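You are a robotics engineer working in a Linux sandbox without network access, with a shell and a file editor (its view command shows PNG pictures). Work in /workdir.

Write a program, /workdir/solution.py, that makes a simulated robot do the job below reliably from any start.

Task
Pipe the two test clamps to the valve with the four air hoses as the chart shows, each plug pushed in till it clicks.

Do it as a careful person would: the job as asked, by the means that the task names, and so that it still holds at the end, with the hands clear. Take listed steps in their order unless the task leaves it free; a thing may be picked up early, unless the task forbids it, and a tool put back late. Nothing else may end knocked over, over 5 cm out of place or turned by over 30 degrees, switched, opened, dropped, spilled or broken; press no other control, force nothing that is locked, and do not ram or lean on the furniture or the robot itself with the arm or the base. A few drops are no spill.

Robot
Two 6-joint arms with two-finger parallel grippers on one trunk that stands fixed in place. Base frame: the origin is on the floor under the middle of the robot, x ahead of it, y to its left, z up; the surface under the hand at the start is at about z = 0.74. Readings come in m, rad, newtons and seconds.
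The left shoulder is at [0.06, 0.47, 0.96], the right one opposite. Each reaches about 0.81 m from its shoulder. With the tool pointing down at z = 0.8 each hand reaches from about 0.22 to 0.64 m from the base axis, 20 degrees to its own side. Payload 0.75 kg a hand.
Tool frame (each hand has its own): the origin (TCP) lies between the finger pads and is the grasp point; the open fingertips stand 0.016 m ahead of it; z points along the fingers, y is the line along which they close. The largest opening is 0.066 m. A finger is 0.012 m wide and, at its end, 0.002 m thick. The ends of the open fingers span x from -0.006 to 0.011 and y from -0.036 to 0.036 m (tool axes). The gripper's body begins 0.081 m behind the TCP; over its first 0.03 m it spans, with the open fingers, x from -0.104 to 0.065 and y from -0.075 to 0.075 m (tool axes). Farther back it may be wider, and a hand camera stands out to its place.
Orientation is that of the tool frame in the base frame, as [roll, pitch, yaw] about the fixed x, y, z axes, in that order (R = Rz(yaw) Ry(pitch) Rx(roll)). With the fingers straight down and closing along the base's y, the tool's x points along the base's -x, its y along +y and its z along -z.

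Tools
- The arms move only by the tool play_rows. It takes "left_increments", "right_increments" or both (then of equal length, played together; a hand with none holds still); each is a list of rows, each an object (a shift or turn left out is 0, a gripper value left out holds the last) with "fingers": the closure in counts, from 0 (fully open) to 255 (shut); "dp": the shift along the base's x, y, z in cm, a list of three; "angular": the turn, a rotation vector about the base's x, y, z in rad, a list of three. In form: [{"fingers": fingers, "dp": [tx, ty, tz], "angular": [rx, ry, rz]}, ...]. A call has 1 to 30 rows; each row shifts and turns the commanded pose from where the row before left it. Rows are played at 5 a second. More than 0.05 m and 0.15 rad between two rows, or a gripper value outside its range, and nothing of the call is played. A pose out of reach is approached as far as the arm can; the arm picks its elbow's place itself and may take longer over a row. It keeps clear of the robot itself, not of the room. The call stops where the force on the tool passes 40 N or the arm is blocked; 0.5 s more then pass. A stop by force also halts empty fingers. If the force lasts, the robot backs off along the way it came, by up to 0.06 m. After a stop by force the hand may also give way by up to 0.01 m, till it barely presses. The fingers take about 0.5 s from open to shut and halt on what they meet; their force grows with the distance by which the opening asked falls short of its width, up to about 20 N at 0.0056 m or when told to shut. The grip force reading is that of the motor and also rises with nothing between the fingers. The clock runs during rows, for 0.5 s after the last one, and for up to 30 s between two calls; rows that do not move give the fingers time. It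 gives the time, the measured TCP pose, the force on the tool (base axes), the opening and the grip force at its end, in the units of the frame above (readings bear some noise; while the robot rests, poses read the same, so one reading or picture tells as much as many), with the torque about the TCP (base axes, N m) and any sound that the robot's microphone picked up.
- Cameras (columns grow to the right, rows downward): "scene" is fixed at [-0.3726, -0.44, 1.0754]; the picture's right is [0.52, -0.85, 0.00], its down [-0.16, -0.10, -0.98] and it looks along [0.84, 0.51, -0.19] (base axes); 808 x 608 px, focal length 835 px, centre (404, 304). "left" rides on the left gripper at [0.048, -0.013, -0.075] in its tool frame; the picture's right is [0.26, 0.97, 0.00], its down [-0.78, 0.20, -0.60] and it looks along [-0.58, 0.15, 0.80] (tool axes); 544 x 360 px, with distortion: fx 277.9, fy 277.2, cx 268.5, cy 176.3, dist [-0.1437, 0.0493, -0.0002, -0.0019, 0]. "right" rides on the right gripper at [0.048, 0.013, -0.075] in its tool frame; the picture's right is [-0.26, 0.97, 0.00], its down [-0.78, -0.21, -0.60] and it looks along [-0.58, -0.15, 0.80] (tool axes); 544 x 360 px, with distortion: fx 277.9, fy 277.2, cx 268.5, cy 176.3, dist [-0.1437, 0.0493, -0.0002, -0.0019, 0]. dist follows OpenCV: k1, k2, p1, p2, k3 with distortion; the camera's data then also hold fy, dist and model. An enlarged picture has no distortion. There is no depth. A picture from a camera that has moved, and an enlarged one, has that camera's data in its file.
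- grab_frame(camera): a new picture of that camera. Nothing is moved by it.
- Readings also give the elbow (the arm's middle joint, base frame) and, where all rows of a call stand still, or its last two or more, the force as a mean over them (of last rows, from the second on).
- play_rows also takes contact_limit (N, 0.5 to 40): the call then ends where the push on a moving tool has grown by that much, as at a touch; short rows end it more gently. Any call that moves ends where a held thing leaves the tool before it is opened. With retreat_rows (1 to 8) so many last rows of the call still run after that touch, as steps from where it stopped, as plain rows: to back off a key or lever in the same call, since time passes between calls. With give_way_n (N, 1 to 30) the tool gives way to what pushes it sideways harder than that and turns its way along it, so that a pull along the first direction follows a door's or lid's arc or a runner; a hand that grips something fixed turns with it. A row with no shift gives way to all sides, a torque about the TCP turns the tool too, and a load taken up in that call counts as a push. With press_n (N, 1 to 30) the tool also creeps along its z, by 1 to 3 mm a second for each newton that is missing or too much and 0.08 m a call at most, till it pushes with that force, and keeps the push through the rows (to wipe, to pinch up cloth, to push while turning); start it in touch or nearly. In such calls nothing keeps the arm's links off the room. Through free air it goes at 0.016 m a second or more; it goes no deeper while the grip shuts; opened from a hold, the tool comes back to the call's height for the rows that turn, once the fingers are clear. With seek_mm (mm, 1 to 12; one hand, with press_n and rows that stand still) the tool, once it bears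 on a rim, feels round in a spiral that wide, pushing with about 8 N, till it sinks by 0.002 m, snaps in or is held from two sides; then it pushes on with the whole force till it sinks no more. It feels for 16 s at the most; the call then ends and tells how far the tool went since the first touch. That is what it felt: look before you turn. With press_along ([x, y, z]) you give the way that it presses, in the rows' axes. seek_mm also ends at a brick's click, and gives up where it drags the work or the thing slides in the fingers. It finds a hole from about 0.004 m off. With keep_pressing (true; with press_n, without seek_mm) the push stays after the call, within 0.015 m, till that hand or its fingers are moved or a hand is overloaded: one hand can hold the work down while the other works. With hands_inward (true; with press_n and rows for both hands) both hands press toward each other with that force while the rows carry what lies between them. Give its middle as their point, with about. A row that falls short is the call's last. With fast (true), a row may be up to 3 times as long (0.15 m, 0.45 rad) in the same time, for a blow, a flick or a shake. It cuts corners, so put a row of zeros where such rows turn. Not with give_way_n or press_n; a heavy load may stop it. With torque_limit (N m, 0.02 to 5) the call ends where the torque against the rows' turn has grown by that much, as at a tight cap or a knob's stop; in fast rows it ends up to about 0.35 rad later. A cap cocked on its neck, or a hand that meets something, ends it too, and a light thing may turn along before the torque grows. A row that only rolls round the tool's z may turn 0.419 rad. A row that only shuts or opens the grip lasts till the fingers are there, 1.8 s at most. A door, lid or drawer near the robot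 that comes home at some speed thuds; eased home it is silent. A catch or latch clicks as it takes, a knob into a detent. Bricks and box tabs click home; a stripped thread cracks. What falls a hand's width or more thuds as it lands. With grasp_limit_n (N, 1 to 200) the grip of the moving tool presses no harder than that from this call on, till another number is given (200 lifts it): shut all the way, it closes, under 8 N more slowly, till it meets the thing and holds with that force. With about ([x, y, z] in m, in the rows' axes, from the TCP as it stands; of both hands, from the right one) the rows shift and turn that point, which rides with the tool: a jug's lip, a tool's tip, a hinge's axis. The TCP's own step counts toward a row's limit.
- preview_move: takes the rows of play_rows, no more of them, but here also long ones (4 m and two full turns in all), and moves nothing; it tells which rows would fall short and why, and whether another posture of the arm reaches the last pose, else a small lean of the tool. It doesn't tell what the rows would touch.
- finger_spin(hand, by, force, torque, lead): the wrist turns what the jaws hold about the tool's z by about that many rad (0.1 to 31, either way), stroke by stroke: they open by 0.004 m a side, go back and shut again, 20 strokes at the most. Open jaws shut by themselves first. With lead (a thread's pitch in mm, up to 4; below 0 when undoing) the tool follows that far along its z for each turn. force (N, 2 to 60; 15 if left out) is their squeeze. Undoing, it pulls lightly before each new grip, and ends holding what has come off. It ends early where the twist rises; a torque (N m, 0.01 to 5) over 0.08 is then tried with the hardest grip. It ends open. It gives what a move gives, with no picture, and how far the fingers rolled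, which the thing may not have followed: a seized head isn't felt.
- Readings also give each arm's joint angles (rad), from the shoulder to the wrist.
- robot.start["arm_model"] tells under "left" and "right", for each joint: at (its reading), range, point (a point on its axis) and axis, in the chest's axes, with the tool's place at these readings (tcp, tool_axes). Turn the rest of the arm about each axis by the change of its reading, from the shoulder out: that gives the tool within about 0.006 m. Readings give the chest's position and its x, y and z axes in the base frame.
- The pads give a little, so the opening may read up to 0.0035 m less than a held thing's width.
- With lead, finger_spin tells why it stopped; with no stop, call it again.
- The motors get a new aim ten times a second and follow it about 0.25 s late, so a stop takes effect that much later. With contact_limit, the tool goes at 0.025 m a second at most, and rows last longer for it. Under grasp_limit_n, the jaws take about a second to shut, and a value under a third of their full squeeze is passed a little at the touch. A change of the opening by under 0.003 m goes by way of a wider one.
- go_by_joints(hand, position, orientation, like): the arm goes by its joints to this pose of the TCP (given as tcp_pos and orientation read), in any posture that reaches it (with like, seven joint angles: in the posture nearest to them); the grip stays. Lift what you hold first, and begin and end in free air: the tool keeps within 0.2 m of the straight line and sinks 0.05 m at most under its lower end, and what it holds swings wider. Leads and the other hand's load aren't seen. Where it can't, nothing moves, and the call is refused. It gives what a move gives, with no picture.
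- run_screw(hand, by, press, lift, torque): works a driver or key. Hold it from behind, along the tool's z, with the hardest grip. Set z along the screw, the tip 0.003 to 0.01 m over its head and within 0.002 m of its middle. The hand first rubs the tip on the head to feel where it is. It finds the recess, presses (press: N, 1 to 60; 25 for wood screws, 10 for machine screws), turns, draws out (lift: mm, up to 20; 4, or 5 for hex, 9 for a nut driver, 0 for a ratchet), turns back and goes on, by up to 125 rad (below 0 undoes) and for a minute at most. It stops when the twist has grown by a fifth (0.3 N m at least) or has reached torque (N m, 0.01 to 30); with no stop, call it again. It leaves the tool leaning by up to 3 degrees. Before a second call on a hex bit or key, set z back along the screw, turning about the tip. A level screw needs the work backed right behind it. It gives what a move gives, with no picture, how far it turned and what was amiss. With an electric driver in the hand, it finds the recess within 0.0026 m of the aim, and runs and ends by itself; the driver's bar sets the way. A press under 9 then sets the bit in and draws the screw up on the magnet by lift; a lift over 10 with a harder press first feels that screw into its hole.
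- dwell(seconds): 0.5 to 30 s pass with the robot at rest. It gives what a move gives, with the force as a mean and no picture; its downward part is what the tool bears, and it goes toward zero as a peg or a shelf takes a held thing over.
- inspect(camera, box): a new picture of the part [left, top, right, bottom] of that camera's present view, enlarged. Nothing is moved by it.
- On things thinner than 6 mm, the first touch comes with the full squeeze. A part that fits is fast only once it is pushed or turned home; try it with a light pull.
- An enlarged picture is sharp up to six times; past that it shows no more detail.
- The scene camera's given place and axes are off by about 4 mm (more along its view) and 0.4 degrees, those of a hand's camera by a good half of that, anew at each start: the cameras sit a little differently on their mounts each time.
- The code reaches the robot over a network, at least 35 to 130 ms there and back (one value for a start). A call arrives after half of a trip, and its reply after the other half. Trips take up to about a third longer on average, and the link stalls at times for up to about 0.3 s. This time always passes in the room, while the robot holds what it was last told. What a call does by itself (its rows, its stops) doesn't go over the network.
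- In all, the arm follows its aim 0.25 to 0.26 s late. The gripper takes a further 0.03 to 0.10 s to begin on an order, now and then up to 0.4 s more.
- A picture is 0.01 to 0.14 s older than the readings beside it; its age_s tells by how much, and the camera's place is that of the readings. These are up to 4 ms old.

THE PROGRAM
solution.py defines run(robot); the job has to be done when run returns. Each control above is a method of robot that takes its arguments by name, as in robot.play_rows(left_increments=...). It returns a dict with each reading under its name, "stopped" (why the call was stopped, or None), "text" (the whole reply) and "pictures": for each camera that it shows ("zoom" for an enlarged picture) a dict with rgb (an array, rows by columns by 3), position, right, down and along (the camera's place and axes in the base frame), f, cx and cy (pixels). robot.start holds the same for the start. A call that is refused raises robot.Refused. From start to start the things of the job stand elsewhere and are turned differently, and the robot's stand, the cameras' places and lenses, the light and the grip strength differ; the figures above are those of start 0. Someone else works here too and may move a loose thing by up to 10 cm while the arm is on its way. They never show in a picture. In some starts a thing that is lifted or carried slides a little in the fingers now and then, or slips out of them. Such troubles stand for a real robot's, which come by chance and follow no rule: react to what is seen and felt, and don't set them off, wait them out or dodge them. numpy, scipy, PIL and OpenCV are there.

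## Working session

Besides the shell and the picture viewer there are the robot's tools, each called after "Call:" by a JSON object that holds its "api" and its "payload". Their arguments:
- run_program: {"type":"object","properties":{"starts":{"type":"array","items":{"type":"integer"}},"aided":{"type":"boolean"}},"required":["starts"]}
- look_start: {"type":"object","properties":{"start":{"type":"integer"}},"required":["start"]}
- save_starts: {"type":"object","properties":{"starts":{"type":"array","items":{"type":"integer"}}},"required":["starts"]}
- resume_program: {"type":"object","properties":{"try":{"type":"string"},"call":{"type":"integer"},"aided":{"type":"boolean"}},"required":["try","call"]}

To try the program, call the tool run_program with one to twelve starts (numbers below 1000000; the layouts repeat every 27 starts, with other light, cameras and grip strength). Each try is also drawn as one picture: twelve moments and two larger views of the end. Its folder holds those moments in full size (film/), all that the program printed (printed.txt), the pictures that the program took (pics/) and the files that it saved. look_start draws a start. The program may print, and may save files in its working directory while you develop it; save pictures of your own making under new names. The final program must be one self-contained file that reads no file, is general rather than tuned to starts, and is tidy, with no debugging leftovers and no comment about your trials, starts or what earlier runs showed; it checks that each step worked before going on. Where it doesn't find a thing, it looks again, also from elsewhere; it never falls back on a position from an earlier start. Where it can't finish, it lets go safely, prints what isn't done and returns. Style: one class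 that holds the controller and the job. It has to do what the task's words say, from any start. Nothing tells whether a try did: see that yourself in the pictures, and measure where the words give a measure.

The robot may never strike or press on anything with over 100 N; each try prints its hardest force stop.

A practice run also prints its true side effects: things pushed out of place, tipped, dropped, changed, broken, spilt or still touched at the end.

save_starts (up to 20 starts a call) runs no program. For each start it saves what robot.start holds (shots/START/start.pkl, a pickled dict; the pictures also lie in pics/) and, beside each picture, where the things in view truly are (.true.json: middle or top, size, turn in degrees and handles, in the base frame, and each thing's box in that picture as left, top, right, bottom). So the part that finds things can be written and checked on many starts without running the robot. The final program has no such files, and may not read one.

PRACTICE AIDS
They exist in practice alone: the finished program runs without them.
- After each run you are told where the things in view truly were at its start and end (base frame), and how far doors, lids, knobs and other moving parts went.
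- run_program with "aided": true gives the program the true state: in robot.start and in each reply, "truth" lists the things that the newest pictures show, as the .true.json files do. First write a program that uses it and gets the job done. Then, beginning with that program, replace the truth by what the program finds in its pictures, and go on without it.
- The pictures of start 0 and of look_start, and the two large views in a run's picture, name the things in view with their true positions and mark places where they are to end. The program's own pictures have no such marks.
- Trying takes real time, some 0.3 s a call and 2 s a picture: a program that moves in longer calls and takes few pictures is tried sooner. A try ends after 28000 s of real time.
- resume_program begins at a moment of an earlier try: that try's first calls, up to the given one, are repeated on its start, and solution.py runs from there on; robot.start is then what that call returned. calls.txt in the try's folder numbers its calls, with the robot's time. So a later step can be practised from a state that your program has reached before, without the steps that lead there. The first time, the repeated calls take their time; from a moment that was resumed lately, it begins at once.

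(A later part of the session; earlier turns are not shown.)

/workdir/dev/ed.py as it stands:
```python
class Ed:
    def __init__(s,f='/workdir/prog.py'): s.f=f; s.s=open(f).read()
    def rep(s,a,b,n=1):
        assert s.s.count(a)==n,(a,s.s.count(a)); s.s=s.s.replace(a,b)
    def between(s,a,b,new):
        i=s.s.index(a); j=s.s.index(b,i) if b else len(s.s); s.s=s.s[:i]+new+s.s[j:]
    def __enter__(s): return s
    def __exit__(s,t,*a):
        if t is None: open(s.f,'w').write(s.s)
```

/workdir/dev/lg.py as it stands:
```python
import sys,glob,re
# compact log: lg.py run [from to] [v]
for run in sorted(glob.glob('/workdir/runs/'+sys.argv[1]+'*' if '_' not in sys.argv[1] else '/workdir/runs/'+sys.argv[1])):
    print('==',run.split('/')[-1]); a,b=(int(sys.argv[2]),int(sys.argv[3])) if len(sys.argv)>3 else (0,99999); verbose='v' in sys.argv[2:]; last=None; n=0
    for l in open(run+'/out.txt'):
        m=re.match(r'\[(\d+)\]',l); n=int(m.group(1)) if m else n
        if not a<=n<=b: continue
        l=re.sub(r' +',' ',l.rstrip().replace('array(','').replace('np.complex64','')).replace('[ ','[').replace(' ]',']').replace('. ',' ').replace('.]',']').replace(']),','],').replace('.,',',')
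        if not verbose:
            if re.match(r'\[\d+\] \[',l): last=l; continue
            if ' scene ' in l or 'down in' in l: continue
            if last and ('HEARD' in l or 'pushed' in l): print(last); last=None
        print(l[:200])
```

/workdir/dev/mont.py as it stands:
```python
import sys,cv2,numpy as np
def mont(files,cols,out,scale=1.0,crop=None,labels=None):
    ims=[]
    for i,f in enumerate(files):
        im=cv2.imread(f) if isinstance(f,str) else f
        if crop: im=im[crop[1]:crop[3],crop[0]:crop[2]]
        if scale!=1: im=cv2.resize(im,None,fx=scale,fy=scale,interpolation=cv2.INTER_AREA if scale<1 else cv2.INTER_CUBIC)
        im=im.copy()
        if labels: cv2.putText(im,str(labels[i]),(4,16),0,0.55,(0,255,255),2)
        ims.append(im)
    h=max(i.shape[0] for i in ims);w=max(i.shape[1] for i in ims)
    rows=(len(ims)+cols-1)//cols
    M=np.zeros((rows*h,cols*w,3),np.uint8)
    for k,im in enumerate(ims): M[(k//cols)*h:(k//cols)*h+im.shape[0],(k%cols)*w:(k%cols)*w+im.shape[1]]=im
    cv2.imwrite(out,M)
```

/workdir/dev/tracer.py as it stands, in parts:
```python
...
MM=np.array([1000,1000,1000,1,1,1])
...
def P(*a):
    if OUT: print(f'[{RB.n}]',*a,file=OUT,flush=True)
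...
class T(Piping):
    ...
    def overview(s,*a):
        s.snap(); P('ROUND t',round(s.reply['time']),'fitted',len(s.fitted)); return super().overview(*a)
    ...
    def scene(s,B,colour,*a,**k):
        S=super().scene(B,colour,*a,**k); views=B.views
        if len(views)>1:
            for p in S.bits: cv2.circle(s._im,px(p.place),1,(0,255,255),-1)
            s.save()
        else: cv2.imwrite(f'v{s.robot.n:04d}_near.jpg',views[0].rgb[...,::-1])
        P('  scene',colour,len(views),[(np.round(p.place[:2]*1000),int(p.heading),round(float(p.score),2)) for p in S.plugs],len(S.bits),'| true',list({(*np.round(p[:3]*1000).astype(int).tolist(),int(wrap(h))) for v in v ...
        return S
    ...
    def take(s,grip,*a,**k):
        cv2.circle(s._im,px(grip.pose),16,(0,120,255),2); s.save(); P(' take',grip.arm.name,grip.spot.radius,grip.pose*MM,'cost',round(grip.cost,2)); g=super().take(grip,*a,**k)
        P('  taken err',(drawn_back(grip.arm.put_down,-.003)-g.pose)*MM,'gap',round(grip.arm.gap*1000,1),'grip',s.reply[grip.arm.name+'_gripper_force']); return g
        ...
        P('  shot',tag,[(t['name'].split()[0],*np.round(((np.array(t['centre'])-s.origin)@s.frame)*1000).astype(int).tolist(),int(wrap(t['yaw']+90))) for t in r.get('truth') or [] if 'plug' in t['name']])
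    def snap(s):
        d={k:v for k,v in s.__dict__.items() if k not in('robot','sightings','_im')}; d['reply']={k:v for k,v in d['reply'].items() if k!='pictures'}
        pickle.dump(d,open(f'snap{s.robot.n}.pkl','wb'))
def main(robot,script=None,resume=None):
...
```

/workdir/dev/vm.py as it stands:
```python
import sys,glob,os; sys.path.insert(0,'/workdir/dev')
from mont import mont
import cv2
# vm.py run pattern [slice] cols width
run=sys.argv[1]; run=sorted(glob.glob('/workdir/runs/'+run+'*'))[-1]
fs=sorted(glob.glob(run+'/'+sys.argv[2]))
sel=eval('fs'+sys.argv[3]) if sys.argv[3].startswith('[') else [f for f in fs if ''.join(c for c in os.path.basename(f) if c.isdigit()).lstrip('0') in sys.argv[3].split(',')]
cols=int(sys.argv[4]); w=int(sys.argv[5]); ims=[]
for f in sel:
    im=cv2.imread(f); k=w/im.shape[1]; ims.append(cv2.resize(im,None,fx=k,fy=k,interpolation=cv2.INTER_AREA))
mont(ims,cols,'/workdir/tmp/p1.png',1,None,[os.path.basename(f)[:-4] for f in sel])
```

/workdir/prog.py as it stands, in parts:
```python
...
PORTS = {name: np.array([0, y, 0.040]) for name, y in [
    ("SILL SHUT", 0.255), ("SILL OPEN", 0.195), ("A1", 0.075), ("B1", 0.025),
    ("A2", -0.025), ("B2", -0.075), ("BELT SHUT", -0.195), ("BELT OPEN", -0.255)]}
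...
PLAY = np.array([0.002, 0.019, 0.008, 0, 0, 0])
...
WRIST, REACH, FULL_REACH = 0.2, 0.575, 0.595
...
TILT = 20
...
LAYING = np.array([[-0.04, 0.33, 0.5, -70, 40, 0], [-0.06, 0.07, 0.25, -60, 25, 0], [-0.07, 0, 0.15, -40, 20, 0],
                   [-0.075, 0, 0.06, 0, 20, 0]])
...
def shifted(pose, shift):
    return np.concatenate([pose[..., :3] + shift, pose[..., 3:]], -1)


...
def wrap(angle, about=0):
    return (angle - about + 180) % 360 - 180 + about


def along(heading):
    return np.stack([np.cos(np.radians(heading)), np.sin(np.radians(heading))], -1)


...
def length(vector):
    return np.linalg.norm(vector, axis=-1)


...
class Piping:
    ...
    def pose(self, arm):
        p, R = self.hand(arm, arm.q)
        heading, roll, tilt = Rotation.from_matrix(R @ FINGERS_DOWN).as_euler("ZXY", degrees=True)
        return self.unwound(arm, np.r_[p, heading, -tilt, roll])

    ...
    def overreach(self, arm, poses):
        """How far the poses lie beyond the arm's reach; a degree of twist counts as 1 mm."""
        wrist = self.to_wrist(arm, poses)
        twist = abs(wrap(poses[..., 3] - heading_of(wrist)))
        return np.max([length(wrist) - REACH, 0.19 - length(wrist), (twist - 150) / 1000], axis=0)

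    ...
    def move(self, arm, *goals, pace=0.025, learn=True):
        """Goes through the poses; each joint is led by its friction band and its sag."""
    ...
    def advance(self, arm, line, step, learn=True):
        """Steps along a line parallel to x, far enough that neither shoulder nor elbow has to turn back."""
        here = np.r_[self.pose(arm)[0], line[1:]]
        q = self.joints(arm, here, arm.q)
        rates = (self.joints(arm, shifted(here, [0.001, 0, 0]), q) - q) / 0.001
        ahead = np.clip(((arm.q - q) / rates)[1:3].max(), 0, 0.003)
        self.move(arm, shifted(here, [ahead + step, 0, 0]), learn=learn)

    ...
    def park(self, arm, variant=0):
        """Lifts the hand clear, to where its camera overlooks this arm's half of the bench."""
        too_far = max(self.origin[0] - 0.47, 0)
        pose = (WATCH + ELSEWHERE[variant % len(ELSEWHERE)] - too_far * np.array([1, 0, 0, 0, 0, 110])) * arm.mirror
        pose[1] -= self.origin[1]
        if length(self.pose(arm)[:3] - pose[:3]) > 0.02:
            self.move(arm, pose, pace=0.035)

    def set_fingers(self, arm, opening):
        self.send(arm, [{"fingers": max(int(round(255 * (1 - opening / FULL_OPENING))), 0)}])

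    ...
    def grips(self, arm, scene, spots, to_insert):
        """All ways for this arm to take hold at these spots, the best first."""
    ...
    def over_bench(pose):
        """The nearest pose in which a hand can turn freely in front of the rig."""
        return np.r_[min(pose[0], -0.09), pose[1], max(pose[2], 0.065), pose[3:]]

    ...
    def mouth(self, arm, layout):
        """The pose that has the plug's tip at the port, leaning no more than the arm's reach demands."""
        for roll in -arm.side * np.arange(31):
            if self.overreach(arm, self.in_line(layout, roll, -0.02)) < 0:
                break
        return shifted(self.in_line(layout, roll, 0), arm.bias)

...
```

View /workdir/runs/025_start0/film.png

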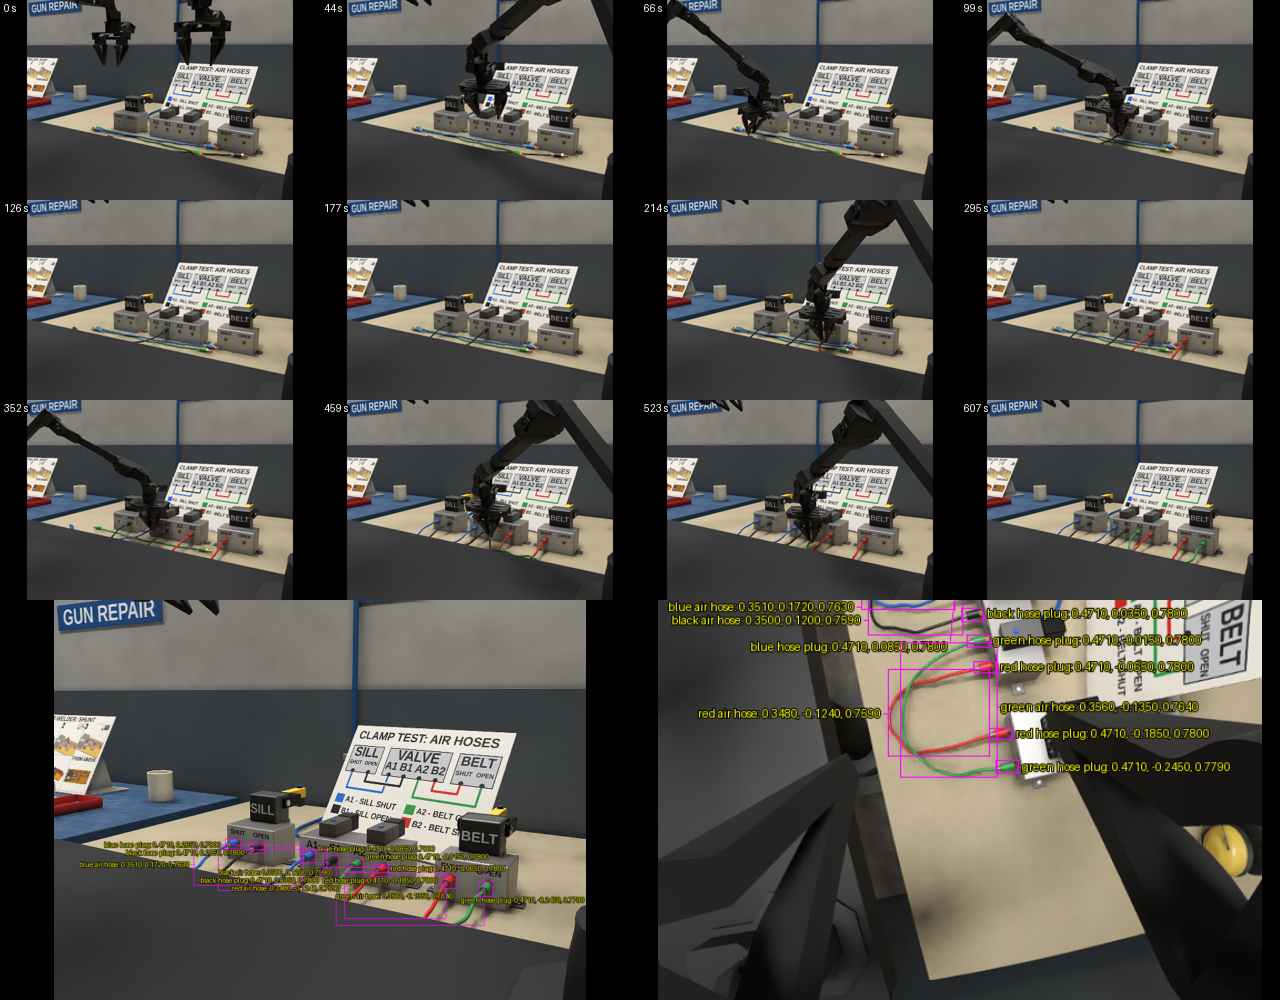

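```bash
cd /workdir && python3 dev/lg.py 025_start1 141 215 | cut -c1-170; python3 dev/lg.py 025_start2 419 500 | cut -c1-170; python3 dev/lg.py 025_start2 539 590 | cut -c1-170
```

```text
== 025_start1
[141] under green red
[141] ATTEMPT plug_in ['red', 'B2']
[141] take right 0.0075 [-145 -276.6 17.1 -88 20 0] cost 0.0
[145] close [-143.1 -277.4 17.1 -85.1 20 0] open 25 cost 0.0
[157] taken err [3 3.4 3.4 -0.1 -0.4 0.5] gap 13.7 grip 29.1
[161] shot laid [('blue', -76, 320, 8, 94), ('blue', -53, -156, 7, -86), ('black', -13, 21, 39, 0), ('black', -12, 191, 39, 0), ('green', -155, 389, 8, 92), ('green', -14
[166] held [1.9 0.8 10 13.9 0.3] port [1.7 -75.3 40] pose [-60.5 -77.5 47.3 0.1 19.6 11.8] gap 13.7 share 0.57
[169] held [1.9 0.9 9.7 15.3 0.2] port [1.3 -75.5 40.2] pose [-49 -80.1 49.7 0.1 13.7 18.1] gap 13.7 share 0.59
[175] push from [-4.6 -2.2 -3.3 -0.1 -0.4 -0.4] mouth [-31.5 -78.8 50.1 0 15.3 17] F [-7.3 -5 2.2]
[182] [-2.2 -2.2 -5.3 -0.2 -0.9 -0.2] F [-0.9 0 -0.9] gap 13.7 tip [-0.5 8 -8 0]
[182] pushed False -1.2 bias [0 0.5 0.8]
[186] held [1.8 0.9 9.7 15.7 0] port [1.5 -75.2 39.6] pose [-58.5 -80.2 51.7 -0.4 15.3 17.1] gap 13.7 share 0.58
[190] held [1.9 0.9 9.8 15.1 0.2] port [0.9 -74.9 39.9] pose [-49.2 -80.7 47.6 -0.1 15 15.4] gap 13.7 share 0.55
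[196] push from [-5.1 -4.2 -6.6 -0.4 -1 -0.6] mouth [-31.8 -78.3 51.4 0 15.1 17] F [-7.8 -6.5 1]
[205] [-1.9 -4.3 -9 -0.1 -0.6 -0.9] F [3.4 3.8 -0.5] gap 13.7 tip [-0.5 7 -10 0]
[205] pushed False -0.7 bias [0 0.5 0.8]
[209] held [1.8 0.9 10 14.9 0.1] port [1.8 -75.2 40.1] pose [-57.7 -76.9 53.8 -0 15.5 17.2] gap 13.7 share 0.60
[213] held [1.9 0.9 9.6 15.4 0.2] port [1.1 -75 40.2] pose [-48.3 -79.9 44.9 -0.2 14.5 16.7] gap 13.7 share 0.57
== 025_start2
[419] ATTEMPT plug_in ['green', 'A2']
[419] take right 0.0075 [-169.9 -160.1 17.1 -76 20 0] cost 3.0
[423] close [-172.4 -159.9 17.1 -76.5 20 0] open 25 cost 0.0
[435] taken err [0.4 2 1.2 0.1 -0.3 0.4] gap 13.8 grip 25.9
[439] shot laid [('blue', -6, 72, 39, 0), ('blue', -5, 252, 39, 0), ('black', -7, 22, 39, 1), ('black', -5, 192, 39, -1), ('green', -87, -392, 7, 119), ('green', -61, -28
[445] held [2.6 1.6 8.1 19.2 0.3] port [-0.3 -25.5 40] pose [-59.1 -28.5 46.4 -0.2 19.7 10.1] gap 13.5 share 0.53
[450] held [2.7 1.6 8.1 18.8 0.3] port [-0.6 -25.4 40] pose [-48.7 -30.9 42.4 -0.3 18.7 9.3] gap 13.5 share 0.48
[455] push from [-4.6 -3 -3.9 -0.1 -0.4 -0.4] mouth [-32.6 -28 48.9 0 18.8 10] F [-7.1 -6.4 0.8]
[462] [-1.7 -8 -10.3 -0.4 -1.6 -1.3] F [0.7 1.1 -1.2] gap 13.5 tip [-58.5 -7 -11 -180]
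[462] pushed False 0.7 bias [0 0.7 0.9]
[466] held [2.6 1.6 8.1 19 0.2] port [-0.5 -25.8 39.9] pose [-58.9 -27.6 49.7 0 19 10] gap 13.5 share 0.53
[471] held [2.6 1.6 8.1 18.8 0.3] port [-0.5 -25.7 40] pose [-48.8 -31.5 44.5 -0.1 18.3 9.1] gap 13.5 share 0.47
[477] push from [-6.7 -3.9 -5.4 -0.1 -0.7 -0.9] mouth [-32.6 -28.3 50.5 0 18.8 10] F [-6.5 -6.4 1]
[485] [-0.2 -10 -11.8 -1 -1.5 -0.9] F [2.4 3.4 0] gap 13.5 tip [-56.5 -9.5 -11 179]
[485] pushed False 0.4 bias [0 0.7 0.9]
[490] held [2.7 1.6 8.1 18.6 0.3] port [0 -25.6 39.7] pose [-58.8 -31.6 41.2 0 18.3 9.4] gap 13.5 share 0.46
[494] held [2.7 1.6 7.9 19 0.3] port [-0.4 -25.4 39.9] pose [-49 -30.3 42.5 -0.1 17.9 10.6] gap 13.5 share 0.49
[500] push from [-5.9 -4.4 -6.8 -0.1 -0.6 -0.8] mouth [-32.4 -26.7 48 0 19 10] F [-5.5 -5.9 1.6]
== 025_start2
[539] ATTEMPT plug_in ['green', 'A2']
[539] take right 0.0075 [-130 -516.6 17.1 -92 20 0] cost 0.0
[543] close [-128.5 -510.4 17.1 -92.5 20 0] open 25 cost 0.0
[556] taken err [4.8 1.4 2.3 0.3 -0.2 0.7] gap 13.5 grip 26.0
[560] shot laid [('blue', -6, 72, 39, 0), ('blue', -5, 252, 39, 0), ('black', -7, 22, 39, 1), ('black', -5, 192, 39, -1), ('green', -69, -26, 35, 27), ('green', 62, -312,
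[566] held [3.2 1.8 9 20.2 0.4] port [-0.5 -25.6 40.3] pose [-61.2 -31.2 43 -0 19.2 9.1] gap 13.5 share 0.49
[573] held [3.3 1.8 9 19.9 0.4] port [0.8 -25.7 39.5] pose [-53.6 -35.1 37.8 -0.3 19.1 7.9] gap 13.5 share 0.42
[579] push from [-17.4 -5.5 -8.3 -0.2 -1 -1.1] mouth [-31.2 -28.7 49.5 0 19.9 10] F [-0.9 -0.7 -3.5]
[586] [-4.6 -14.8 -12.8 -1.2 -1.5 -1.8] F [2.9 3.6 -0.5] gap 13.5 tip [-2.7 -11.5 -15 7]
[586] pushed False -1.3 bias [0 0.7 0.9]
[590] held [3.3 1.8 8.9 20.3 0.2] port [0.2 -25.6 39.8] pose [-58.5 -30.1 52.9 0 19.9 10.1] gap 13.5 share 0.53
```

```bash
cd /workdir && cat > solution.py <<'E'
import sys; sys.path[:0]=['/workdir','/workdir/dev']
import tracer
from tracer import *
def script(C):
    arm=C.arms[1]; C.set_fingers(arm,.014)
    layout=np.r_[0.0027, 0.0016, 0.0081, 19, 0, PORTS['A2']]; mouth=C.mouth(arm,layout)
    tracer.P(mouth*MM,C.overreach(arm,mouth))
    C.move(arm,C.over_bench(mouth),shifted(mouth,[-.043,0,0]))
    for rep in range(2):
        C.move(arm,shifted(mouth,[-.036,0,0]))
        for i in range(11):
            q0,a0=arm.q,arm.aim; rest=mouth[0]-C.pose(arm)[0]
            C.advance(arm,mouth,0.001+max(rest,0.005)/8)
            tracer.P('err',((C.pose(arm)-mouth)*MM)[:3],'q',np.round(arm.q[1:3],3).tolist(),'daim',((arm.aim-a0)*1000)[:3],'dq',((arm.q-q0)*1000)[:3],'lag',((arm.aim-arm.q)*1000)[:3],'sag',arm.sag[:3]*1000)
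    tracer.P(C.reply['text'])
def run(robot): tracer.main(robot,script,resume=('025_start2',28))
E
```

```text
(no output)
```

Call:
{"api": "resume_program", "payload": {"try": "025_start2", "call": 28, "aided": true}}

```text
start 2: the program ran to its end; ended at 76 s after 26 calls; force stops 0; side effects: none; picture: runs/026_start2/film.png
truly, at the start (base frame, m): blue air hose middle [0.46, -0.048, 0.743]; blue hose plug middle [0.462, 0.19, 0.747], turned 1.0 degrees; blue hose plug middle [0.468, -0.286, 0.747], turned -179.0 degrees; black air hose middle [0.403, -0.021, 0.743]; black hose plug middle [0.416, 0.217, 0.747], turned -2.0 degrees; black hose plug middle [0.403, -0.259, 0.747], turned 178.0 degrees; green air hose middle [0.365, 0.105, 0.743]; green hose plug middle [0.382, 0.342, 0.747], turned -3.0 degrees; green hose plug middle [0.359, -0.133, 0.747], turned 177.0 degrees; red air hose middle [0.322, -0.042, 0.743]; red hose plug middle [0.331, 0.196, 0.747], turned -1.0 degrees; red hose plug middle [0.324, -0.28, 0.747], turned 179.0 degrees
truly, at the end (base frame, m): blue air hose middle [0.46, -0.048, 0.743]; blue hose plug middle [0.462, 0.19, 0.747], turned 1.0 degrees; blue hose plug middle [0.468, -0.286, 0.747], turned -179.0 degrees; black air hose middle [0.403, -0.021, 0.743]; black hose plug middle [0.416, 0.217, 0.747], turned -2.0 degrees; black hose plug middle [0.403, -0.259, 0.747], turned 178.0 degrees; green air hose middle [0.365, 0.105, 0.743]; green hose plug middle [0.382, 0.342, 0.747], turned -3.0 degrees; green hose plug middle [0.359, -0.133, 0.747], turned 177.0 degrees; red air hose middle [0.322, -0.042, 0.743]; red hose plug middle [0.331, 0.196, 0.747], turned -1.0 degrees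; red hose plug middle [0.324, -0.28, 0.747], turned 179.0 degrees; hose chart middle [0.858, 0.031, 0.873], turned -98.0 degrees
fitted 0
```

```bash
cd /workdir && python3 dev/lg.py 026 v | cut -c1-170
```

```text
== 026_start2
[29] [-32.1 -27.7 48.9 0 19 11] -0.015527494099482952
[32] err [-28.7 2 -0.6] q [0.873, 1.159] daim [-10.8 12.4 -29.3] dq [-9.7 16.3 -39.1] lag [-6.4 28 -44.9] sag [-4.4 9 -36.9]
[33] err [-21.6 0.3 0] q [0.883, 1.136] daim [-9.9 11 -26.5] dq [-12.6 10.2 -22.4] lag [-3.7 28.8 -48.9] sag [-1.7 9.8 -40]
[34] err [-17.4 1.2 -0.7] q [0.903, 1.096] daim [-4.9 14.4 -30.4] dq [-4.2 20.1 -40.1] lag [-4.4 23.1 -39.2] sag [-2.4 4.1 -31.2]
[35] err [-13.5 -0.7 0.3] q [0.905, 1.089] daim [-8.1 8.2 -18.9] dq [-8.8 2 -7.4] lag [-3.8 29.4 -50.7] sag [-1.8 10.4 -40]
[36] err [-11.3 -0 -1.1] q [0.915, 1.075] daim [-1.6 10.5 -17.4] dq [-1.6 9.7 -13.9] lag [-3.8 30.2 -54.2] sag [-1.8 11.2 -40]
[37] err [-9.5 -1.2 -1.9] q [0.923, 1.058] daim [-2.9 6.4 -11.3] dq [-3.3 8.5 -16.6] lag [-3.3 28.1 -48.8] sag [-1.3 9.1 -40]
[38] err [-7 -1.2 -1.7] q [0.928, 1.048] daim [-3.6 6 -16.2] dq [-3.3 5.2 -10.4] lag [-3.6 28.9 -54.6] sag [-1.6 9.9 -40]
[39] err [-5.3 -2 -2.1] q [0.931, 1.043] daim [-2.4 5.2 -8.8] dq [-3.2 2.9 -4.4] lag [-2.7 31.1 -58.9] sag [-0.7 12.1 -40]
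[40] err [-4.7 -0.9 -3.5] q [0.938, 1.035] daim [-0.3 4.6 -4.8] dq [-0.2 6.5 -8.2] lag [-2.7 29.2 -55.5] sag [-0.7 10.2 -40]
[41] err [-2.6 -0.8 -2.5] q [0.941, 1.026] daim [-3.1 4.6 -13] dq [-3 2.9 -8.8] lag [-2.9 31 -59.8] sag [-0.9 12 -40]
[42] err [-2.1 -1.3 -2.8] q [0.948, 1.01] daim [-1.5 4.7 -5.8] dq [-0.6 7.2 -16] lag [-3.7 28.4 -49.6] sag [-1.7 9.4 -40]
[44] err [-29 1.1 2.9] q [0.866, 1.156] daim [-11.6 44.5 -45.7] dq [-4.3 -1.9 -23.2] lag [-1.8 22.6 -43] sag [0.2 3.6 -35]
[45] err [-23.6 0.8 1.1] q [0.883, 1.13] daim [-7.9 16.2 -22.1] dq [-6 16.7 -26.7] lag [-3.7 22 -38.3] sag [-1.7 3 -30.3]
[46] err [-18.5 -0.8 -0.4] q [0.895, 1.113] daim [-8.7 11.5 -19.5] dq [-7.6 11.3 -17] lag [-4.8 22.2 -40.8] sag [-2.8 3.2 -32.8]
[47] err [-14.6 -1.3 0.3] q [0.901, 1.098] daim [-6.2 9.7 -21.4] dq [-7.6 6.2 -14.7] lag [-3.4 25.8 -47.6] sag [-1.4 6.8 -39.6]
[48] err [-11.9 0.7 0.3] q [0.913, 1.074] daim [-3.3 12.4 -24.6] dq [-2.4 12 -24.3] lag [-4.4 26.2 -48] sag [-2.4 7.2 -40]
[49] err [-9 -1.2 -0.1] q [0.915, 1.069] daim [-4.3 6.9 -13.2] dq [-7.7 2.7 -4.6] lag [-1 30.4 -56.6] sag [1 11.4 -40]
[50] err [-7.5 -1.1 -3.7] q [0.932, 1.047] daim [0.6 10.8 -13.2] dq [-0.8 16.9 -22.7] lag [0.4 24.2 -47.2] sag [1 5.2 -39.2]
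[51] err [-3.8 -0 -0.7] q [0.937, 1.029] daim [-6.1 5.5 -22.5] dq [-3.6 4.1 -17.9] lag [-2.1 25.5 -51.8] sag [-0.1 6.5 -40]
[52] err [-1.6 -0.8 -0.6] q [0.938, 1.025] daim [-2.6 4.6 -7.3] dq [-4.5 1.9 -3.6] lag [-0.3 28.2 -55.5] sag [1.7 9.2 -40]
[53] err [-1 -1.7 -2] q [0.948, 1.009] daim [-0.2 7.2 -9] dq [0.3 9.4 -16.1] lag [-0.7 26 -48.5] sag [1.3 7 -40]
[54] err [2.3 -1.1 0] q [0.952, 0.996] daim [-3.6 4.8 -13.9] dq [-4.1 3.7 -13.3] lag [-0.3 27 -49.1] sag [1.7 8 -40]
[54] time: 75.9
left_tcp_pos: [0.3921, 0.2511, 1.2374]
left_orientation: [-2.852, -0.562, -1.733]
left_contact_force: [1.6, -0.2, -0.4]
left_moment: [0.0, -0.01, -0.01]
left_finger_gap: 0.066
left_gripper_force: 0.1
left_joint angles: [0.356, -0.047, 0.0, 1.143, 0.463, 1.604, 1.969]
left_elbow: [0.102, 0.4541, 1.2619]
right_tcp_pos: [0.5029, -0.0212, 0.79]
right_orientation: [2.911, 0.305, 3.079]
right_contact_force: [-6.9, -5.4, 0.7]
right_moment: [0.08, -0.13, 0.0]
right_finger_gap: 0.014
right_gripper_force: 0.0
right_joint angles: [0.817, 0.951, 0.0, 0.995, -0.108, 0.826, 0.901]
right_elbow: [0.2509, -0.2669, 1.086]
right joints allow a turn about the tool's z of: [2.094, -3.84]
chest position: [0.0001, 0.0, 0.9601]
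chest axes: [[1.0, 0.0, 0.0], [0.0, 1.0, 0.0], [0.0, 0.0, 1.0]]
[54] END fitted 0 t 75.9 real 26
```

```bash
cd /workdir/dev && python3 - <<'E'
from ed import Ed
with Ed() as e:
    e.rep("(sag - arm.sag) * np.where(PLAY > 0, 1, 0.5), -0.04, 0.04)","(sag - arm.sag) * LEARNING, -0.09, 0.09)")
    e.rep("WRIST, REACH,","LEARNING = np.array([1, 1, 1, 0.5, 0.5, 0.5])\nWRIST, REACH,")
E
cd .. && cat > solution.py <<'E'
import sys; sys.path[:0]=['/workdir','/workdir/dev']
import tracer,prog
from tracer import *
def script(C):
  for arm,names in (C.arms[1],['A2','BELT OPEN']),(C.arms[0],['B1']):
    C.set_fingers(arm,.014)
    for name in names:
      layout=np.r_[0.0027, 0.0016, 0.0081, 19, 0, PORTS[name]]; mouth=C.mouth(arm,layout)
      for gain in (1,.6,.35):
        prog.LEARNING=np.array([gain]*3+[.5]*3); E=[];L=[]
        for rep in range(3):
          C.move(arm,C.over_bench(mouth),shifted(mouth,[-.043,0,0]))
          C.move(arm,shifted(mouth,[-.036,0,0]))
          for i in range(16):
            rest=mouth[0]-C.pose(arm)[0]
            if rest<-0.002: break
            C.advance(arm,mouth,0.001+max(rest,0.004)/8)
            e=((C.pose(arm)-mouth)*MM)[:3]
            if e[0]>-7: E.append(e[1:]); L.append((arm.aim-arm.q)[1:3]*1000)
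        tracer.P(name,gain,len(E),'mean',np.mean(E,0),'sd',np.std(E,0),'max',abs(np.array(E)).max(0),'lag',np.mean(L,0),np.std(L,0))
    C.move(arm,C.over_bench(mouth)); C.park(arm)
def run(robot): tracer.main(robot,script,resume=('025_start2',28))
E
```

```text
(no output)
```

Call:
{"api": "resume_program", "payload": {"try": "025_start2", "call": 28, "aided": true}}

```text
start 2: the program ran to its end; ended at 408 s after 382 calls; force stops 0; side effects: none; picture: runs/027_start2/film.png
truly, at the start (base frame, m): blue air hose middle [0.46, -0.048, 0.743]; blue hose plug middle [0.462, 0.19, 0.747], turned 1.0 degrees; blue hose plug middle [0.468, -0.286, 0.747], turned -179.0 degrees; black air hose middle [0.403, -0.021, 0.743]; black hose plug middle [0.416, 0.217, 0.747], turned -2.0 degrees; black hose plug middle [0.403, -0.259, 0.747], turned 178.0 degrees; green air hose middle [0.365, 0.105, 0.743]; green hose plug middle [0.382, 0.342, 0.747], turned -3.0 degrees; green hose plug middle [0.359, -0.133, 0.747], turned 177.0 degrees; red air hose middle [0.322, -0.042, 0.743]; red hose plug middle [0.331, 0.196, 0.747], turned -1.0 degrees; red hose plug middle [0.324, -0.28, 0.747], turned 179.0 degrees
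truly, at the end (base frame, m): blue air hose middle [0.46, -0.048, 0.743]; blue hose plug middle [0.462, 0.19, 0.747], turned 1.0 degrees; blue hose plug middle [0.468, -0.286, 0.747], turned -179.0 degrees; black air hose middle [0.403, -0.021, 0.743]; black hose plug middle [0.416, 0.217, 0.747], turned -2.0 degrees; black hose plug middle [0.403, -0.259, 0.747], turned 178.0 degrees; green air hose middle [0.365, 0.105, 0.743]; green hose plug middle [0.382, 0.342, 0.747], turned -3.0 degrees; green hose plug middle [0.359, -0.133, 0.747], turned 177.0 degrees; red air hose middle [0.322, -0.042, 0.743]; red hose plug middle [0.331, 0.196, 0.747], turned -1.0 degrees; red hose plug middle [0.324, -0.28, 0.747], turned 179.0 degrees
fitted 0
```

```bash
cd /workdir && python3 dev/lg.py 027 v | cut -c1-170; python3 dev/lg.py 025_start0 354 400 | cut -c1-200;  python3 dev/lg.py 025_start4 458 500 | cut -c1-200; python3 dev/lg.py 025_start5 113 126 | cut -c1-300
```

```text
== 027_start2
[71] A2 1 16 mean [0.1 0] sd [0.9 0.6] max [1.5 1.1] lag [28.4 -54.5] [1.7 3.4]
[113] A2 0.6 16 mean [-0.1 -0.4] sd [0.4 0.6] max [1 1.4] lag [23 -44.1] [2.4 5.1]
[159] A2 0.35 20 mean [-0.2 0] sd [0.7 0.6] max [1.8 1.4] lag [26.4 -51.3] [3.3 6.2]
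[199] BELT OPEN 1 17 mean [-0 0] sd [0.6 0.5] max [1.8 1.1] lag [25 -31.6] [1.4 2.6]
[240] BELT OPEN 0.6 16 mean [0.1 -0.1] sd [0.6 0.4] max [1.4 1.1] lag [26.2 -32.3] [2.1 3.5]
[282] BELT OPEN 0.35 17 mean [-0.2 -0.3] sd [0.5 0.3] max [1.3 1.1] lag [24.3 -26.3] [1.8 4.1]
[325] B1 1 15 mean [0.2 -0.2] sd [0.9 0.9] max [1.8 2.1] lag [21 -45.1] [3.2 7.7]
[366] B1 0.6 16 mean [0.3 -0.2] sd [0.6 0.6] max [1.5 1.1] lag [24.1 -50.8] [2.4 5.1]
[408] B1 0.35 18 mean [0.2 -0.2] sd [0.6 0.5] max [1.1 1] lag [24.8 -52.6] [2.4 5.4]
[410] END fitted 0 t 407.7 real 367
== 025_start0
[354] ATTEMPT plug_in ['green', 'A2']
[354] take right 0.0075 [-57.3 -130.7 19.7 -88 20 15] cost 1.0
[358] close NONE
[360] close NONE
[362] close [-51.3 -130.6 18.6 -89.3 20 8] open 25 cost 0.28
[373] taken err [2.1 2.9 6.1 0.2 -0.3 0.2] gap 13.9 grip 20.4
[378] shot laid [('blue', -11, 78, 40, 0), ('blue', -12, 258, 40, 0), ('black', -11, 28, 40, 0), ('black', -11, 198, 40, 0), ('green', -125, -444, 8, -80), ('green', -68, -25, 55, -11), ('red', -11, -
[383] held [5.6 -1.8 9.7 3.7 -1.3] port [-1.2 -22.7 41.4] pose [-56.2 -24.1 50.3 -0.1 19.9 -0.2] gap 13.9 share 0.40
[386] held [7.1 -1.6 8.6 -0.4 -1.1] port [-2.4 -22.6 41.4] pose [-45.3 -21.5 52.9 -0.2 3.5 13.3] gap 13.9 share 0.57
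[391] RECOVER RuntimeError('the green plug has shifted in the fingers')
[392] let go right [-103.2 -53.5 28.9 91.1 19.9 1.9] gap 14.3
[396] ROUND t 480 fitted 6
== 025_start4
[458] ATTEMPT plug_in ['green', 'A2']
[458] take right 0.0075 [-104.3 -270.7 17.1 -76 20 0] cost 0.0
[462] close [-103.5 -269.8 17.1 -76.8 20 0] open 25 cost 0.0
[474] taken err [0 1.2 2 -0.2 0.1 0.5] gap 13.5 grip 33.0
[478] shot laid [('blue', -14, 69, 40, 1), ('blue', -13, 249, 40, 0), ('black', -15, 19, 40, 0), ('black', -13, 189, 40, 0), ('green', -69, -407, 8, 120), ('green', -71, -30, 45, -164), ('red', -16, -
[483] held [3.4 3 9.4 3.8 0.1] port [0.5 -25.1 40] pose [-56.4 -25.2 52.7 -0.1 20.2 -0.2] gap 13.5 share 0.62
[486] held [3.5 3 9.4 3.8 0] port [0 -24.8 41] pose [-43.5 -28.9 52.8 -0.1 3.8 14.5] gap 13.5 share 0.67
[490] RECOVER RuntimeError('the green plug has shifted in the fingers')
[491] let go right [-98.5 -53.7 29.7 90.6 20 1.3] gap 13.5
[495] ROUND t 599 fitted 6
== 025_start5
[113] under red black
[113] under red blue
[113] under red green
[113] under blue black
[113] under green black
[113] ATTEMPT plug_in ['blue', 'SILL SHUT']
[113] take left 0.0075 [-222 440.6 17.1 92 20 0] cost 0.0
[116] TEXT left hand out of reach, approached as far as the arm can: row 3 (row 3: the arm would meet the robot's body; short by 0.004 m and 0.0 rad)
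[116] RECOVER RuntimeError('the left arm fell short')
[116] let go left [-227.6 422.8 88.4 92.3 21.5 0.9] gap 44.5
[120] ROUND t 159 fitted 1
[126] under black blue
[126] under red black
[126] under red blue
[126] under red green
[126] under green black
[126] ATTEMPT plug_in ['blue', 'SILL SHUT']
[126] take left 0.0075 [-222 439.6 17.1 88 20 0] cost 0.0
```

```bash
cd /workdir && cat > dev/held.py <<'E'
import sys,glob,re
for run in sorted(glob.glob('/workdir/runs/'+sys.argv[1]+'*'),key=lambda r:int(r.split('start')[-1])):
    o=[];want=None;nf=0
    for l in open(run+'/out.txt'):
        m=re.search(r'fitted (\d)',l)
        if m: nf=m.group(1)
        m=re.search(r"ATTEMPT plug_in \['(\w+)', '(.*)'\]",l)
        if m: want=m.group(2).replace(' ','')[:6]; k=0; tail=''
        if want and 'held [' in l:
            k+=1
            if k==2:
                v=[float(x) for x in re.search(r'held \[(.*?)\]',l).group(1).split()]; o.append(f"{want}/{nf}:x{v[0]:.0f} z{v[2]:.0f} t{v[3]:.0f} s{l.split()[-1][1:]}"); want=None
    print(run.split('/')[-1],' | '.join(o))
E
python3 dev/held.py 025; python3 dev/vm.py 025_start3 'v*top.png' '[2:14]' 3 500
```

```text
025_start0 B1/0:x1 z10 t22 s.62 | SILLOP/1:x3 z11 t22 s.61 | B2/2:x3 z11 t18 s.63 | BELTSH/3:x4 z11 t18 s.58 | A1/4:x1 z12 t17 s.71 | SILLSH/5:x2 z11 t16 s.64 | A2/6:x7 z9 t-0 s.57 | A2/6:x4 z13 t16 s.65 | BELTOP/7:x4 z12 t20 s.61
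025_start1 B1/0:x2 z11 t22 s.63 | SILLOP/1:x2 z12 t20 s.64 | B2/2:x2 z10 t15 s.59 | A1/2:x4 z11 t11 s.65 | SILLSH/3:x2 z12 t13 s.65 | B2/4:x2 z9 t16 s.61 | A2/5:x2 z11 t16 s.63 | A2/5:x2 z9 t16 s.63
025_start2 B1/0:x3 z12 t22 s.68 | SILLOP/1:x5 z10 t21 s.57 | B2/2:x5 z10 t18 s.60 | BELTSH/3:x4 z10 t17 s.58 | A1/4:x5 z12 t16 s.63 | SILLSH/5:x2 z12 t16 s.62 | A2/6:x3 z8 t19 s.48 | A2/6:x3 z9 t20 s.42 | A2/6:x3 z8 t20 s.43
025_start3 B2/0:x4 z11 t18 s.57 | BELTSH/1:x3 z10 t16 s.62 | A1/2:x4 z10 t15 s.74 | B1/3:x2 z11 t19 s.55 | SILLOP/4:x6 z11 t19 s.53 | SILLSH/5:x5 z9 t17 s.68 | A2/6:x2 z11 t19 s.56 | BELTOP/7:x2 z10 t15 s.63
025_start4 B2/0:x3 z12 t16 s.64 | BELTSH/1:x3 z12 t18 s.60 | A1/2:x1 z12 t17 s.63 | SILLSH/3:x3 z12 t19 s.64 | B1/4:x2 z11 t25 s.55 | SILLOP/5:x4 z11 t23 s.54 | A2/6:x4 z9 t4 s.67 | A2/6:x4 z12 t15 s.65 | BELTOP/7:x5 z12 t18 s.63
025_start5 A1/0:x1 z13 t17 s.70 | B1/1:x4 z11 t24 s.44 | B2/1:x5 z11 t21 s.58 | B2/1:x6 z12 t20 s.59 | A2/2:x10 z8 t4 s.58 | A2/2:x8 z12 t20 s.71
```

View /workdir/tmp/p1.png

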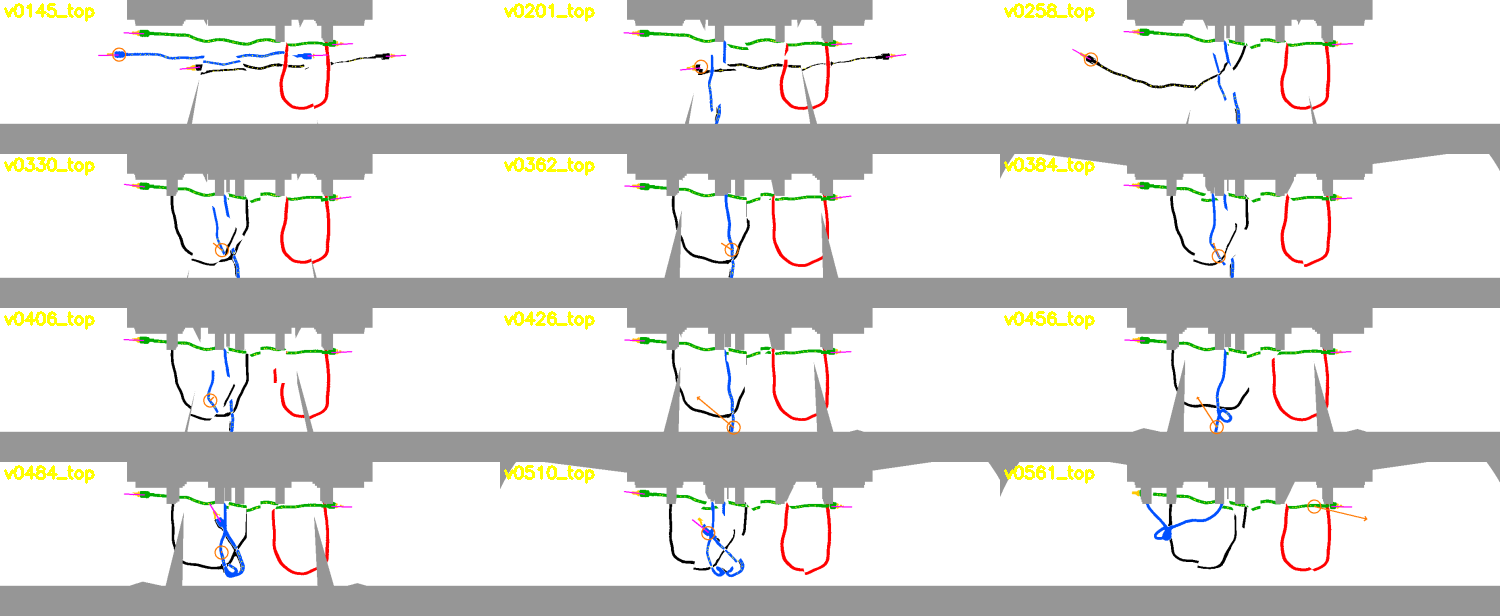

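```bash
cd /workdir && cat > dev/tails.py <<'E'
import sys,glob,re,ast
for run in sorted(glob.glob('/workdir/runs/'+sys.argv[1]+'*'),key=lambda r:int(r.split('start')[-1])):
    o=[];col=None;wait=False
    for l in open(run+'/out.txt'):
        m=re.search(r"ATTEMPT plug_in \['(\w+)', '(.*)'\]",l)
        if m: col,port=m.groups()
        if 'shot laid' in l:
            ts=[t[1:] for t in ast.literal_eval(l.split('laid')[1].strip()) if t[0]==col and not(abs(t[2])<100 and -90<t[1]<-40 and t[3]>25)]
            o.append(f"{l.split()[0]}{port} {ts}"); wait=True
        if wait and f'scene {col} 4' in l:
            o[-1]+=' -> '+str([t for t in ast.literal_eval(l.split('true')[1].strip()) if t[2]<35 or t[0]<-30]); wait=False
    print(run.split('/')[-1]); print('\n'.join('   '+x.replace(', ',' ') for x in o))
E
python3 dev/tails.py 025
```

```text
025_start0
   [53]B1 [(-100 411 8 66)] -> [(-101 409 8 64)]
   [159]B2 [] -> [(-54 -446 8 -55)]
   [264]A1 [(-69 469 8 65)] -> [(-79 453 8 61)]
   [378]A2 [(-125 -444 8 -80)] -> [(-162 -510 8 -101) (-99 -47 12 18)]
   [421]A2 [(-121 -424 8 -102)] -> [(-138 -399 8 -100)]
025_start1
   [52]B1 [(-62 401 8 61)] -> [(-63 399 8 59)]
   [161]B2 [(-52 -458 8 -56)] -> [(-96 -579 8 -81) (-108 -103 8 89)]
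   [279]A1 [(-67 469 8 65)] -> [(-79 443 8 60)]
   [400]B2 [(-304 113 -218 151)] -> [(-324 -85 -211 -142)]
   [774]A2 [(-189 -421 8 -80)] -> [(-114 -53 32 95) (-38 -522 8 -74)]
   [818]A2 [(-81 -404 8 -63)] -> [(-392 -108 -631 82) (-225 -156 -732 104)]
025_start2
   [53]B1 [(-96 424 7 74)] -> [(-99 413 7 72)]
   [166]B2 [(-60 -459 7 -58)] -> [(-69 -449 7 -57)]
   [273]A1 [(-98 476 7 76)] -> [(-101 462 7 74)]
   [439]A2 [(-87 -392 7 119)] -> [(-106 -45 16 22) (-133 -519 7 -93)]
   [560]A2 [(62 -312 10 175)] -> [(12 -498 7 -58) (-112 -53 21 95)]
   [695]A2 [(-188 -415 7 -81)] -> [(-590 -192 -687 -17) (-145 -128 -733 -151)]
025_start3
   [52]B2 [(-87 -466 8 -65)] -> [(-91 -452 8 -64)]
   [164]A1 [(-337 97 -260 -165)] -> [(-321 80 -211 -159)]
   [222]B1 [(-82 415 8 62)] -> [(-94 400 8 60)]
   [635]A2 [(-11 -432 8 106)] -> [(-17 -421 8 118)]
025_start4
   [52]B2 [(-69 -455 8 -57)] -> [(-62 -442 8 -50)]
   [201]A1 [(-160 464 8 77)] -> [(-167 448 8 79)]
   [347]B1 [(-101 424 8 75)] -> [(-110 405 8 69)]
   [478]A2 [(-69 -407 8 120)] -> [(-128 -53 15 85) (-117 -528 8 -84)]
   [521]A2 [(-117 -414 8 -67)] -> [(-137 -391 8 -69)]
025_start5
   [78]A1 [(-225 476 10 90)] -> [(-226 448 10 92)]
   [198]B1 [] -> [(-410 423 -730 1)]
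   [339]B2 [(-78 -465 10 -61)] -> [(-129 -575 10 -89) (-107 -99 10 88)]
   [440]B2 [(-282 -453 8 -99)] -> [(-333 -96 -208 -166)]
   [650]A2 [(-138 -451 11 81)] -> [(-173 -510 10 -96) (-117 -44 18 141)]
   [690]A2 [(-112 -419 10 -57)] -> [(-304 -81 -685 48) (-411 -190 -679 175)]
```

```bash
cd /workdir && ls runs/025_start3/snap* runs/025_start1/snap* runs/025_start2/snap* runs/025_start4/snap* runs/025_start0/snap* | sed 's/runs.025_start//; s/.snap/:/; s/.pkl//' | tr '\n' ' '; cd dev; python3 - <<'E'
from ed import Ed
with Ed() as e:
    e.rep("(sag - arm.sag) * LEARNING, -0.09, 0.09)","(sag - arm.sag) * 0.6, -0.09, 0.09)")
    e.rep("LEARNING = np.array([1, 1, 1, 0.5, 0.5, 0.5])\n","")
with Ed('tracer.py') as e:
    e.rep("    def snap(s):",'''    def tail(s,colour,arm):
        r=s.robot.grab_frame(camera='scene'); cv2.imwrite(f'v{s.robot.n:04d}_scene.jpg',r['pictures']['scene']['rgb'][...,::-1]); p=s.pose(arm)
        ts=[((np.array(t['centre'])-s.origin)@s.frame,t) for t in r.get('truth') or [] if t['name']==colour+' hose plug']
        return [(*np.round(c*1000).astype(int).tolist(),int(wrap(t['yaw']+90)),t.get('tilt')) for c,t in ts if length(c-p[:3])>0.04]
    def snap(s):''')
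E
cd ..; cat > solution.py <<'E'
import sys; sys.path[:0]=['/workdir','/workdir/dev']
import tracer,prog
from tracer import *
def script(C):
    S=C.scene(C.overview(0),'blue'); arm=C.take(C.grips(S.arm,S,S.plugs,True)[0],'blue').arm; C.snap()
    pose, to_port = C.pose(arm), [0, .075, 0]
    peeled = np.r_[pose[:2] - 0.1 * along(pose[3]), 0.3, pose[3], TILT, 0]
    hanging = np.r_[-0.07, 0.4 * arm.side, 0.5, pose[3], 42, 0]
    way=[pose,peeled,hanging,*shifted(LAYING * arm.mirror, to_port)]
    for a,b,n in zip(way,way[1:],(1,3,5,3,1,1)):
        for p in np.linspace(a,b,n+1)[1:]:
            C.move(arm,p,pace=.02); tracer.P(C.pose(arm)*MM,C.tail('blue',arm))
def run(robot): tracer.main(robot,script,resume=('025_start3',139))
E
```

```text
0:135 0:188 0:239 0:28 0:295 0:349 0:396 0:452 0:84 1:1015 1:1046 1:1076 1:1106 1:1135 1:1166 1:136 1:253 1:28 1:315 1:374 1:455 1:483 1:516 1:546 1:573 1:602 1:630 1:659 1:690 1:717 1:746 1:791 1:82 1:835 1:865 1:896 1:926 1:957 1:987 2:141 2:198 2:249 2:28 2:331 2:387 2:414 2:533 2:667 2:790 2:796 2:802 2:808 2:814 2:820 2:826 2:832 2:838 2:844 2:850 2:856 2:86 2:862 2:868 2:874 2:880 2:886 2:892 2:898 2:904 3:140 3:196 3:253 3:28 3:325 3:355 3:377 3:399 3:419 3:451 3:479 3:503 3:556 3:584 3:610 3:666 3:86 4:102 4:174 4:248 4:28 4:296 4:322 4:376 4:426 4:453 4:495 4:551 
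```

Call:
{"api": "resume_program", "payload": {"try": "025_start3", "call": 139, "aided": true}}

```text
start 3: the program ran to its end; ended at 165 s after 0 calls; force stops 0; side effects: none; picture: runs/028_start3/film.png
truly, at the start (base frame, m): blue air hose middle [0.451, 0.098, 0.743]; blue hose plug middle [0.453, 0.336, 0.747], turned 1.0 degrees; blue hose plug middle [0.46, -0.14, 0.747], turned -179.0 degrees; black air hose middle [0.434, -0.096, 0.743]; black hose plug middle [0.421, 0.142, 0.747], turned 4.0 degrees; black hose plug middle [0.458, -0.333, 0.747], turned -176.0 degrees; green air hose middle [0.492, 0.038, 0.743]; green hose plug middle [0.504, 0.276, 0.747], turned -2.0 degrees; green hose plug middle [0.491, -0.2, 0.747], turned 178.0 degrees; red air hose middle [0.317, -0.069, 0.743]; red hose plug middle [0.311, 0.169, 0.747], turned 3.0 degrees; red hose plug middle [0.334, -0.307, 0.747], turned -177.0 degrees
truly, at the end (base frame, m): blue air hose middle [0.451, 0.098, 0.743]; blue hose plug middle [0.453, 0.336, 0.747], turned 1.0 degrees; blue hose plug middle [0.46, -0.14, 0.747], turned -179.0 degrees; black air hose middle [0.435, -0.096, 0.743]; black hose plug middle [0.421, 0.142, 0.747], turned 4.0 degrees; black hose plug middle [0.459, -0.333, 0.747], turned -177.0 degrees; green air hose middle [0.492, 0.038, 0.743]; green hose plug middle [0.504, 0.276, 0.747], turned -2.0 degrees; green hose plug middle [0.491, -0.2, 0.747], turned 178.0 degrees; red air hose middle [0.398, -0.123, 0.761]; red hose plug middle [0.521, -0.185, 0.78], turned -90.0 degrees; red hose plug middle [0.521, -0.065, 0.78], turned -90.0 degrees
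Traceback (most recent call last):
  File "/workdir/dev/tracer.py", line 128, in main
    C=T.__new__(T); C.__dict__.update(pickle.load(open(f'/workdir/runs/{resume[0]}/snap{resume[1]}.pkl','rb'))); C.robot=RB; C.sightings=[]
                                                  ~~~~^^^^^^^^^^^^^^^^^^^^^^^^^^^^^^^^^^^^^^^^^^^^^^^^^^^^^^^
FileNotFoundError: [Errno 2] No such file or directory: '/workdir/runs/025_start3/snap139.pkl'
```

```bash
cd /workdir && python3 dev/lg.py 028 v | cut -c1-170; python3 dev/vm.py 028_start3 'v*scene.jpg' '[1:13]' 4 380
```

```text
== 028_start3
[139] Traceback (most recent call last):
 File "/workdir/dev/tracer.py", line 128, in main
 C=T.__new__(T); C.__dict__.update(pickle.load(open(f'/workdir/runs/{resume[0]}/snap{resume[1]}.pkl','rb'))); C.robot=RB; C.sightings=[]
 ~~~~^^^^^^^^^^^^^^^^^^^^^^^^^^^^^^^^^^^^^^^^^^^^^^^^^^^^^^^
FileNotFoundError: [Errno 2] No such file or directory: '/workdir/runs/025_start3/snap139.pkl'
Traceback (most recent call last):
  File "/workdir/dev/vm.py", line 11, in <module>
    mont(ims,cols,'/workdir/tmp/p1.png',1,None,[os.path.basename(f)[:-4] for f in sel])
    ~~~~^^^^^^^^^^^^^^^^^^^^^^^^^^^^^^^^^^^^^^^^^^^^^^^^^^^^^^^^^^^^^^^^^^^^^^^^^^^^^^^
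  File "/workdir/dev/mont.py", line 11, in mont
    h=max(i.shape[0] for i in ims);w=max(i.shape[1] for i in ims)
ValueError: max() iterable argument is empty
```

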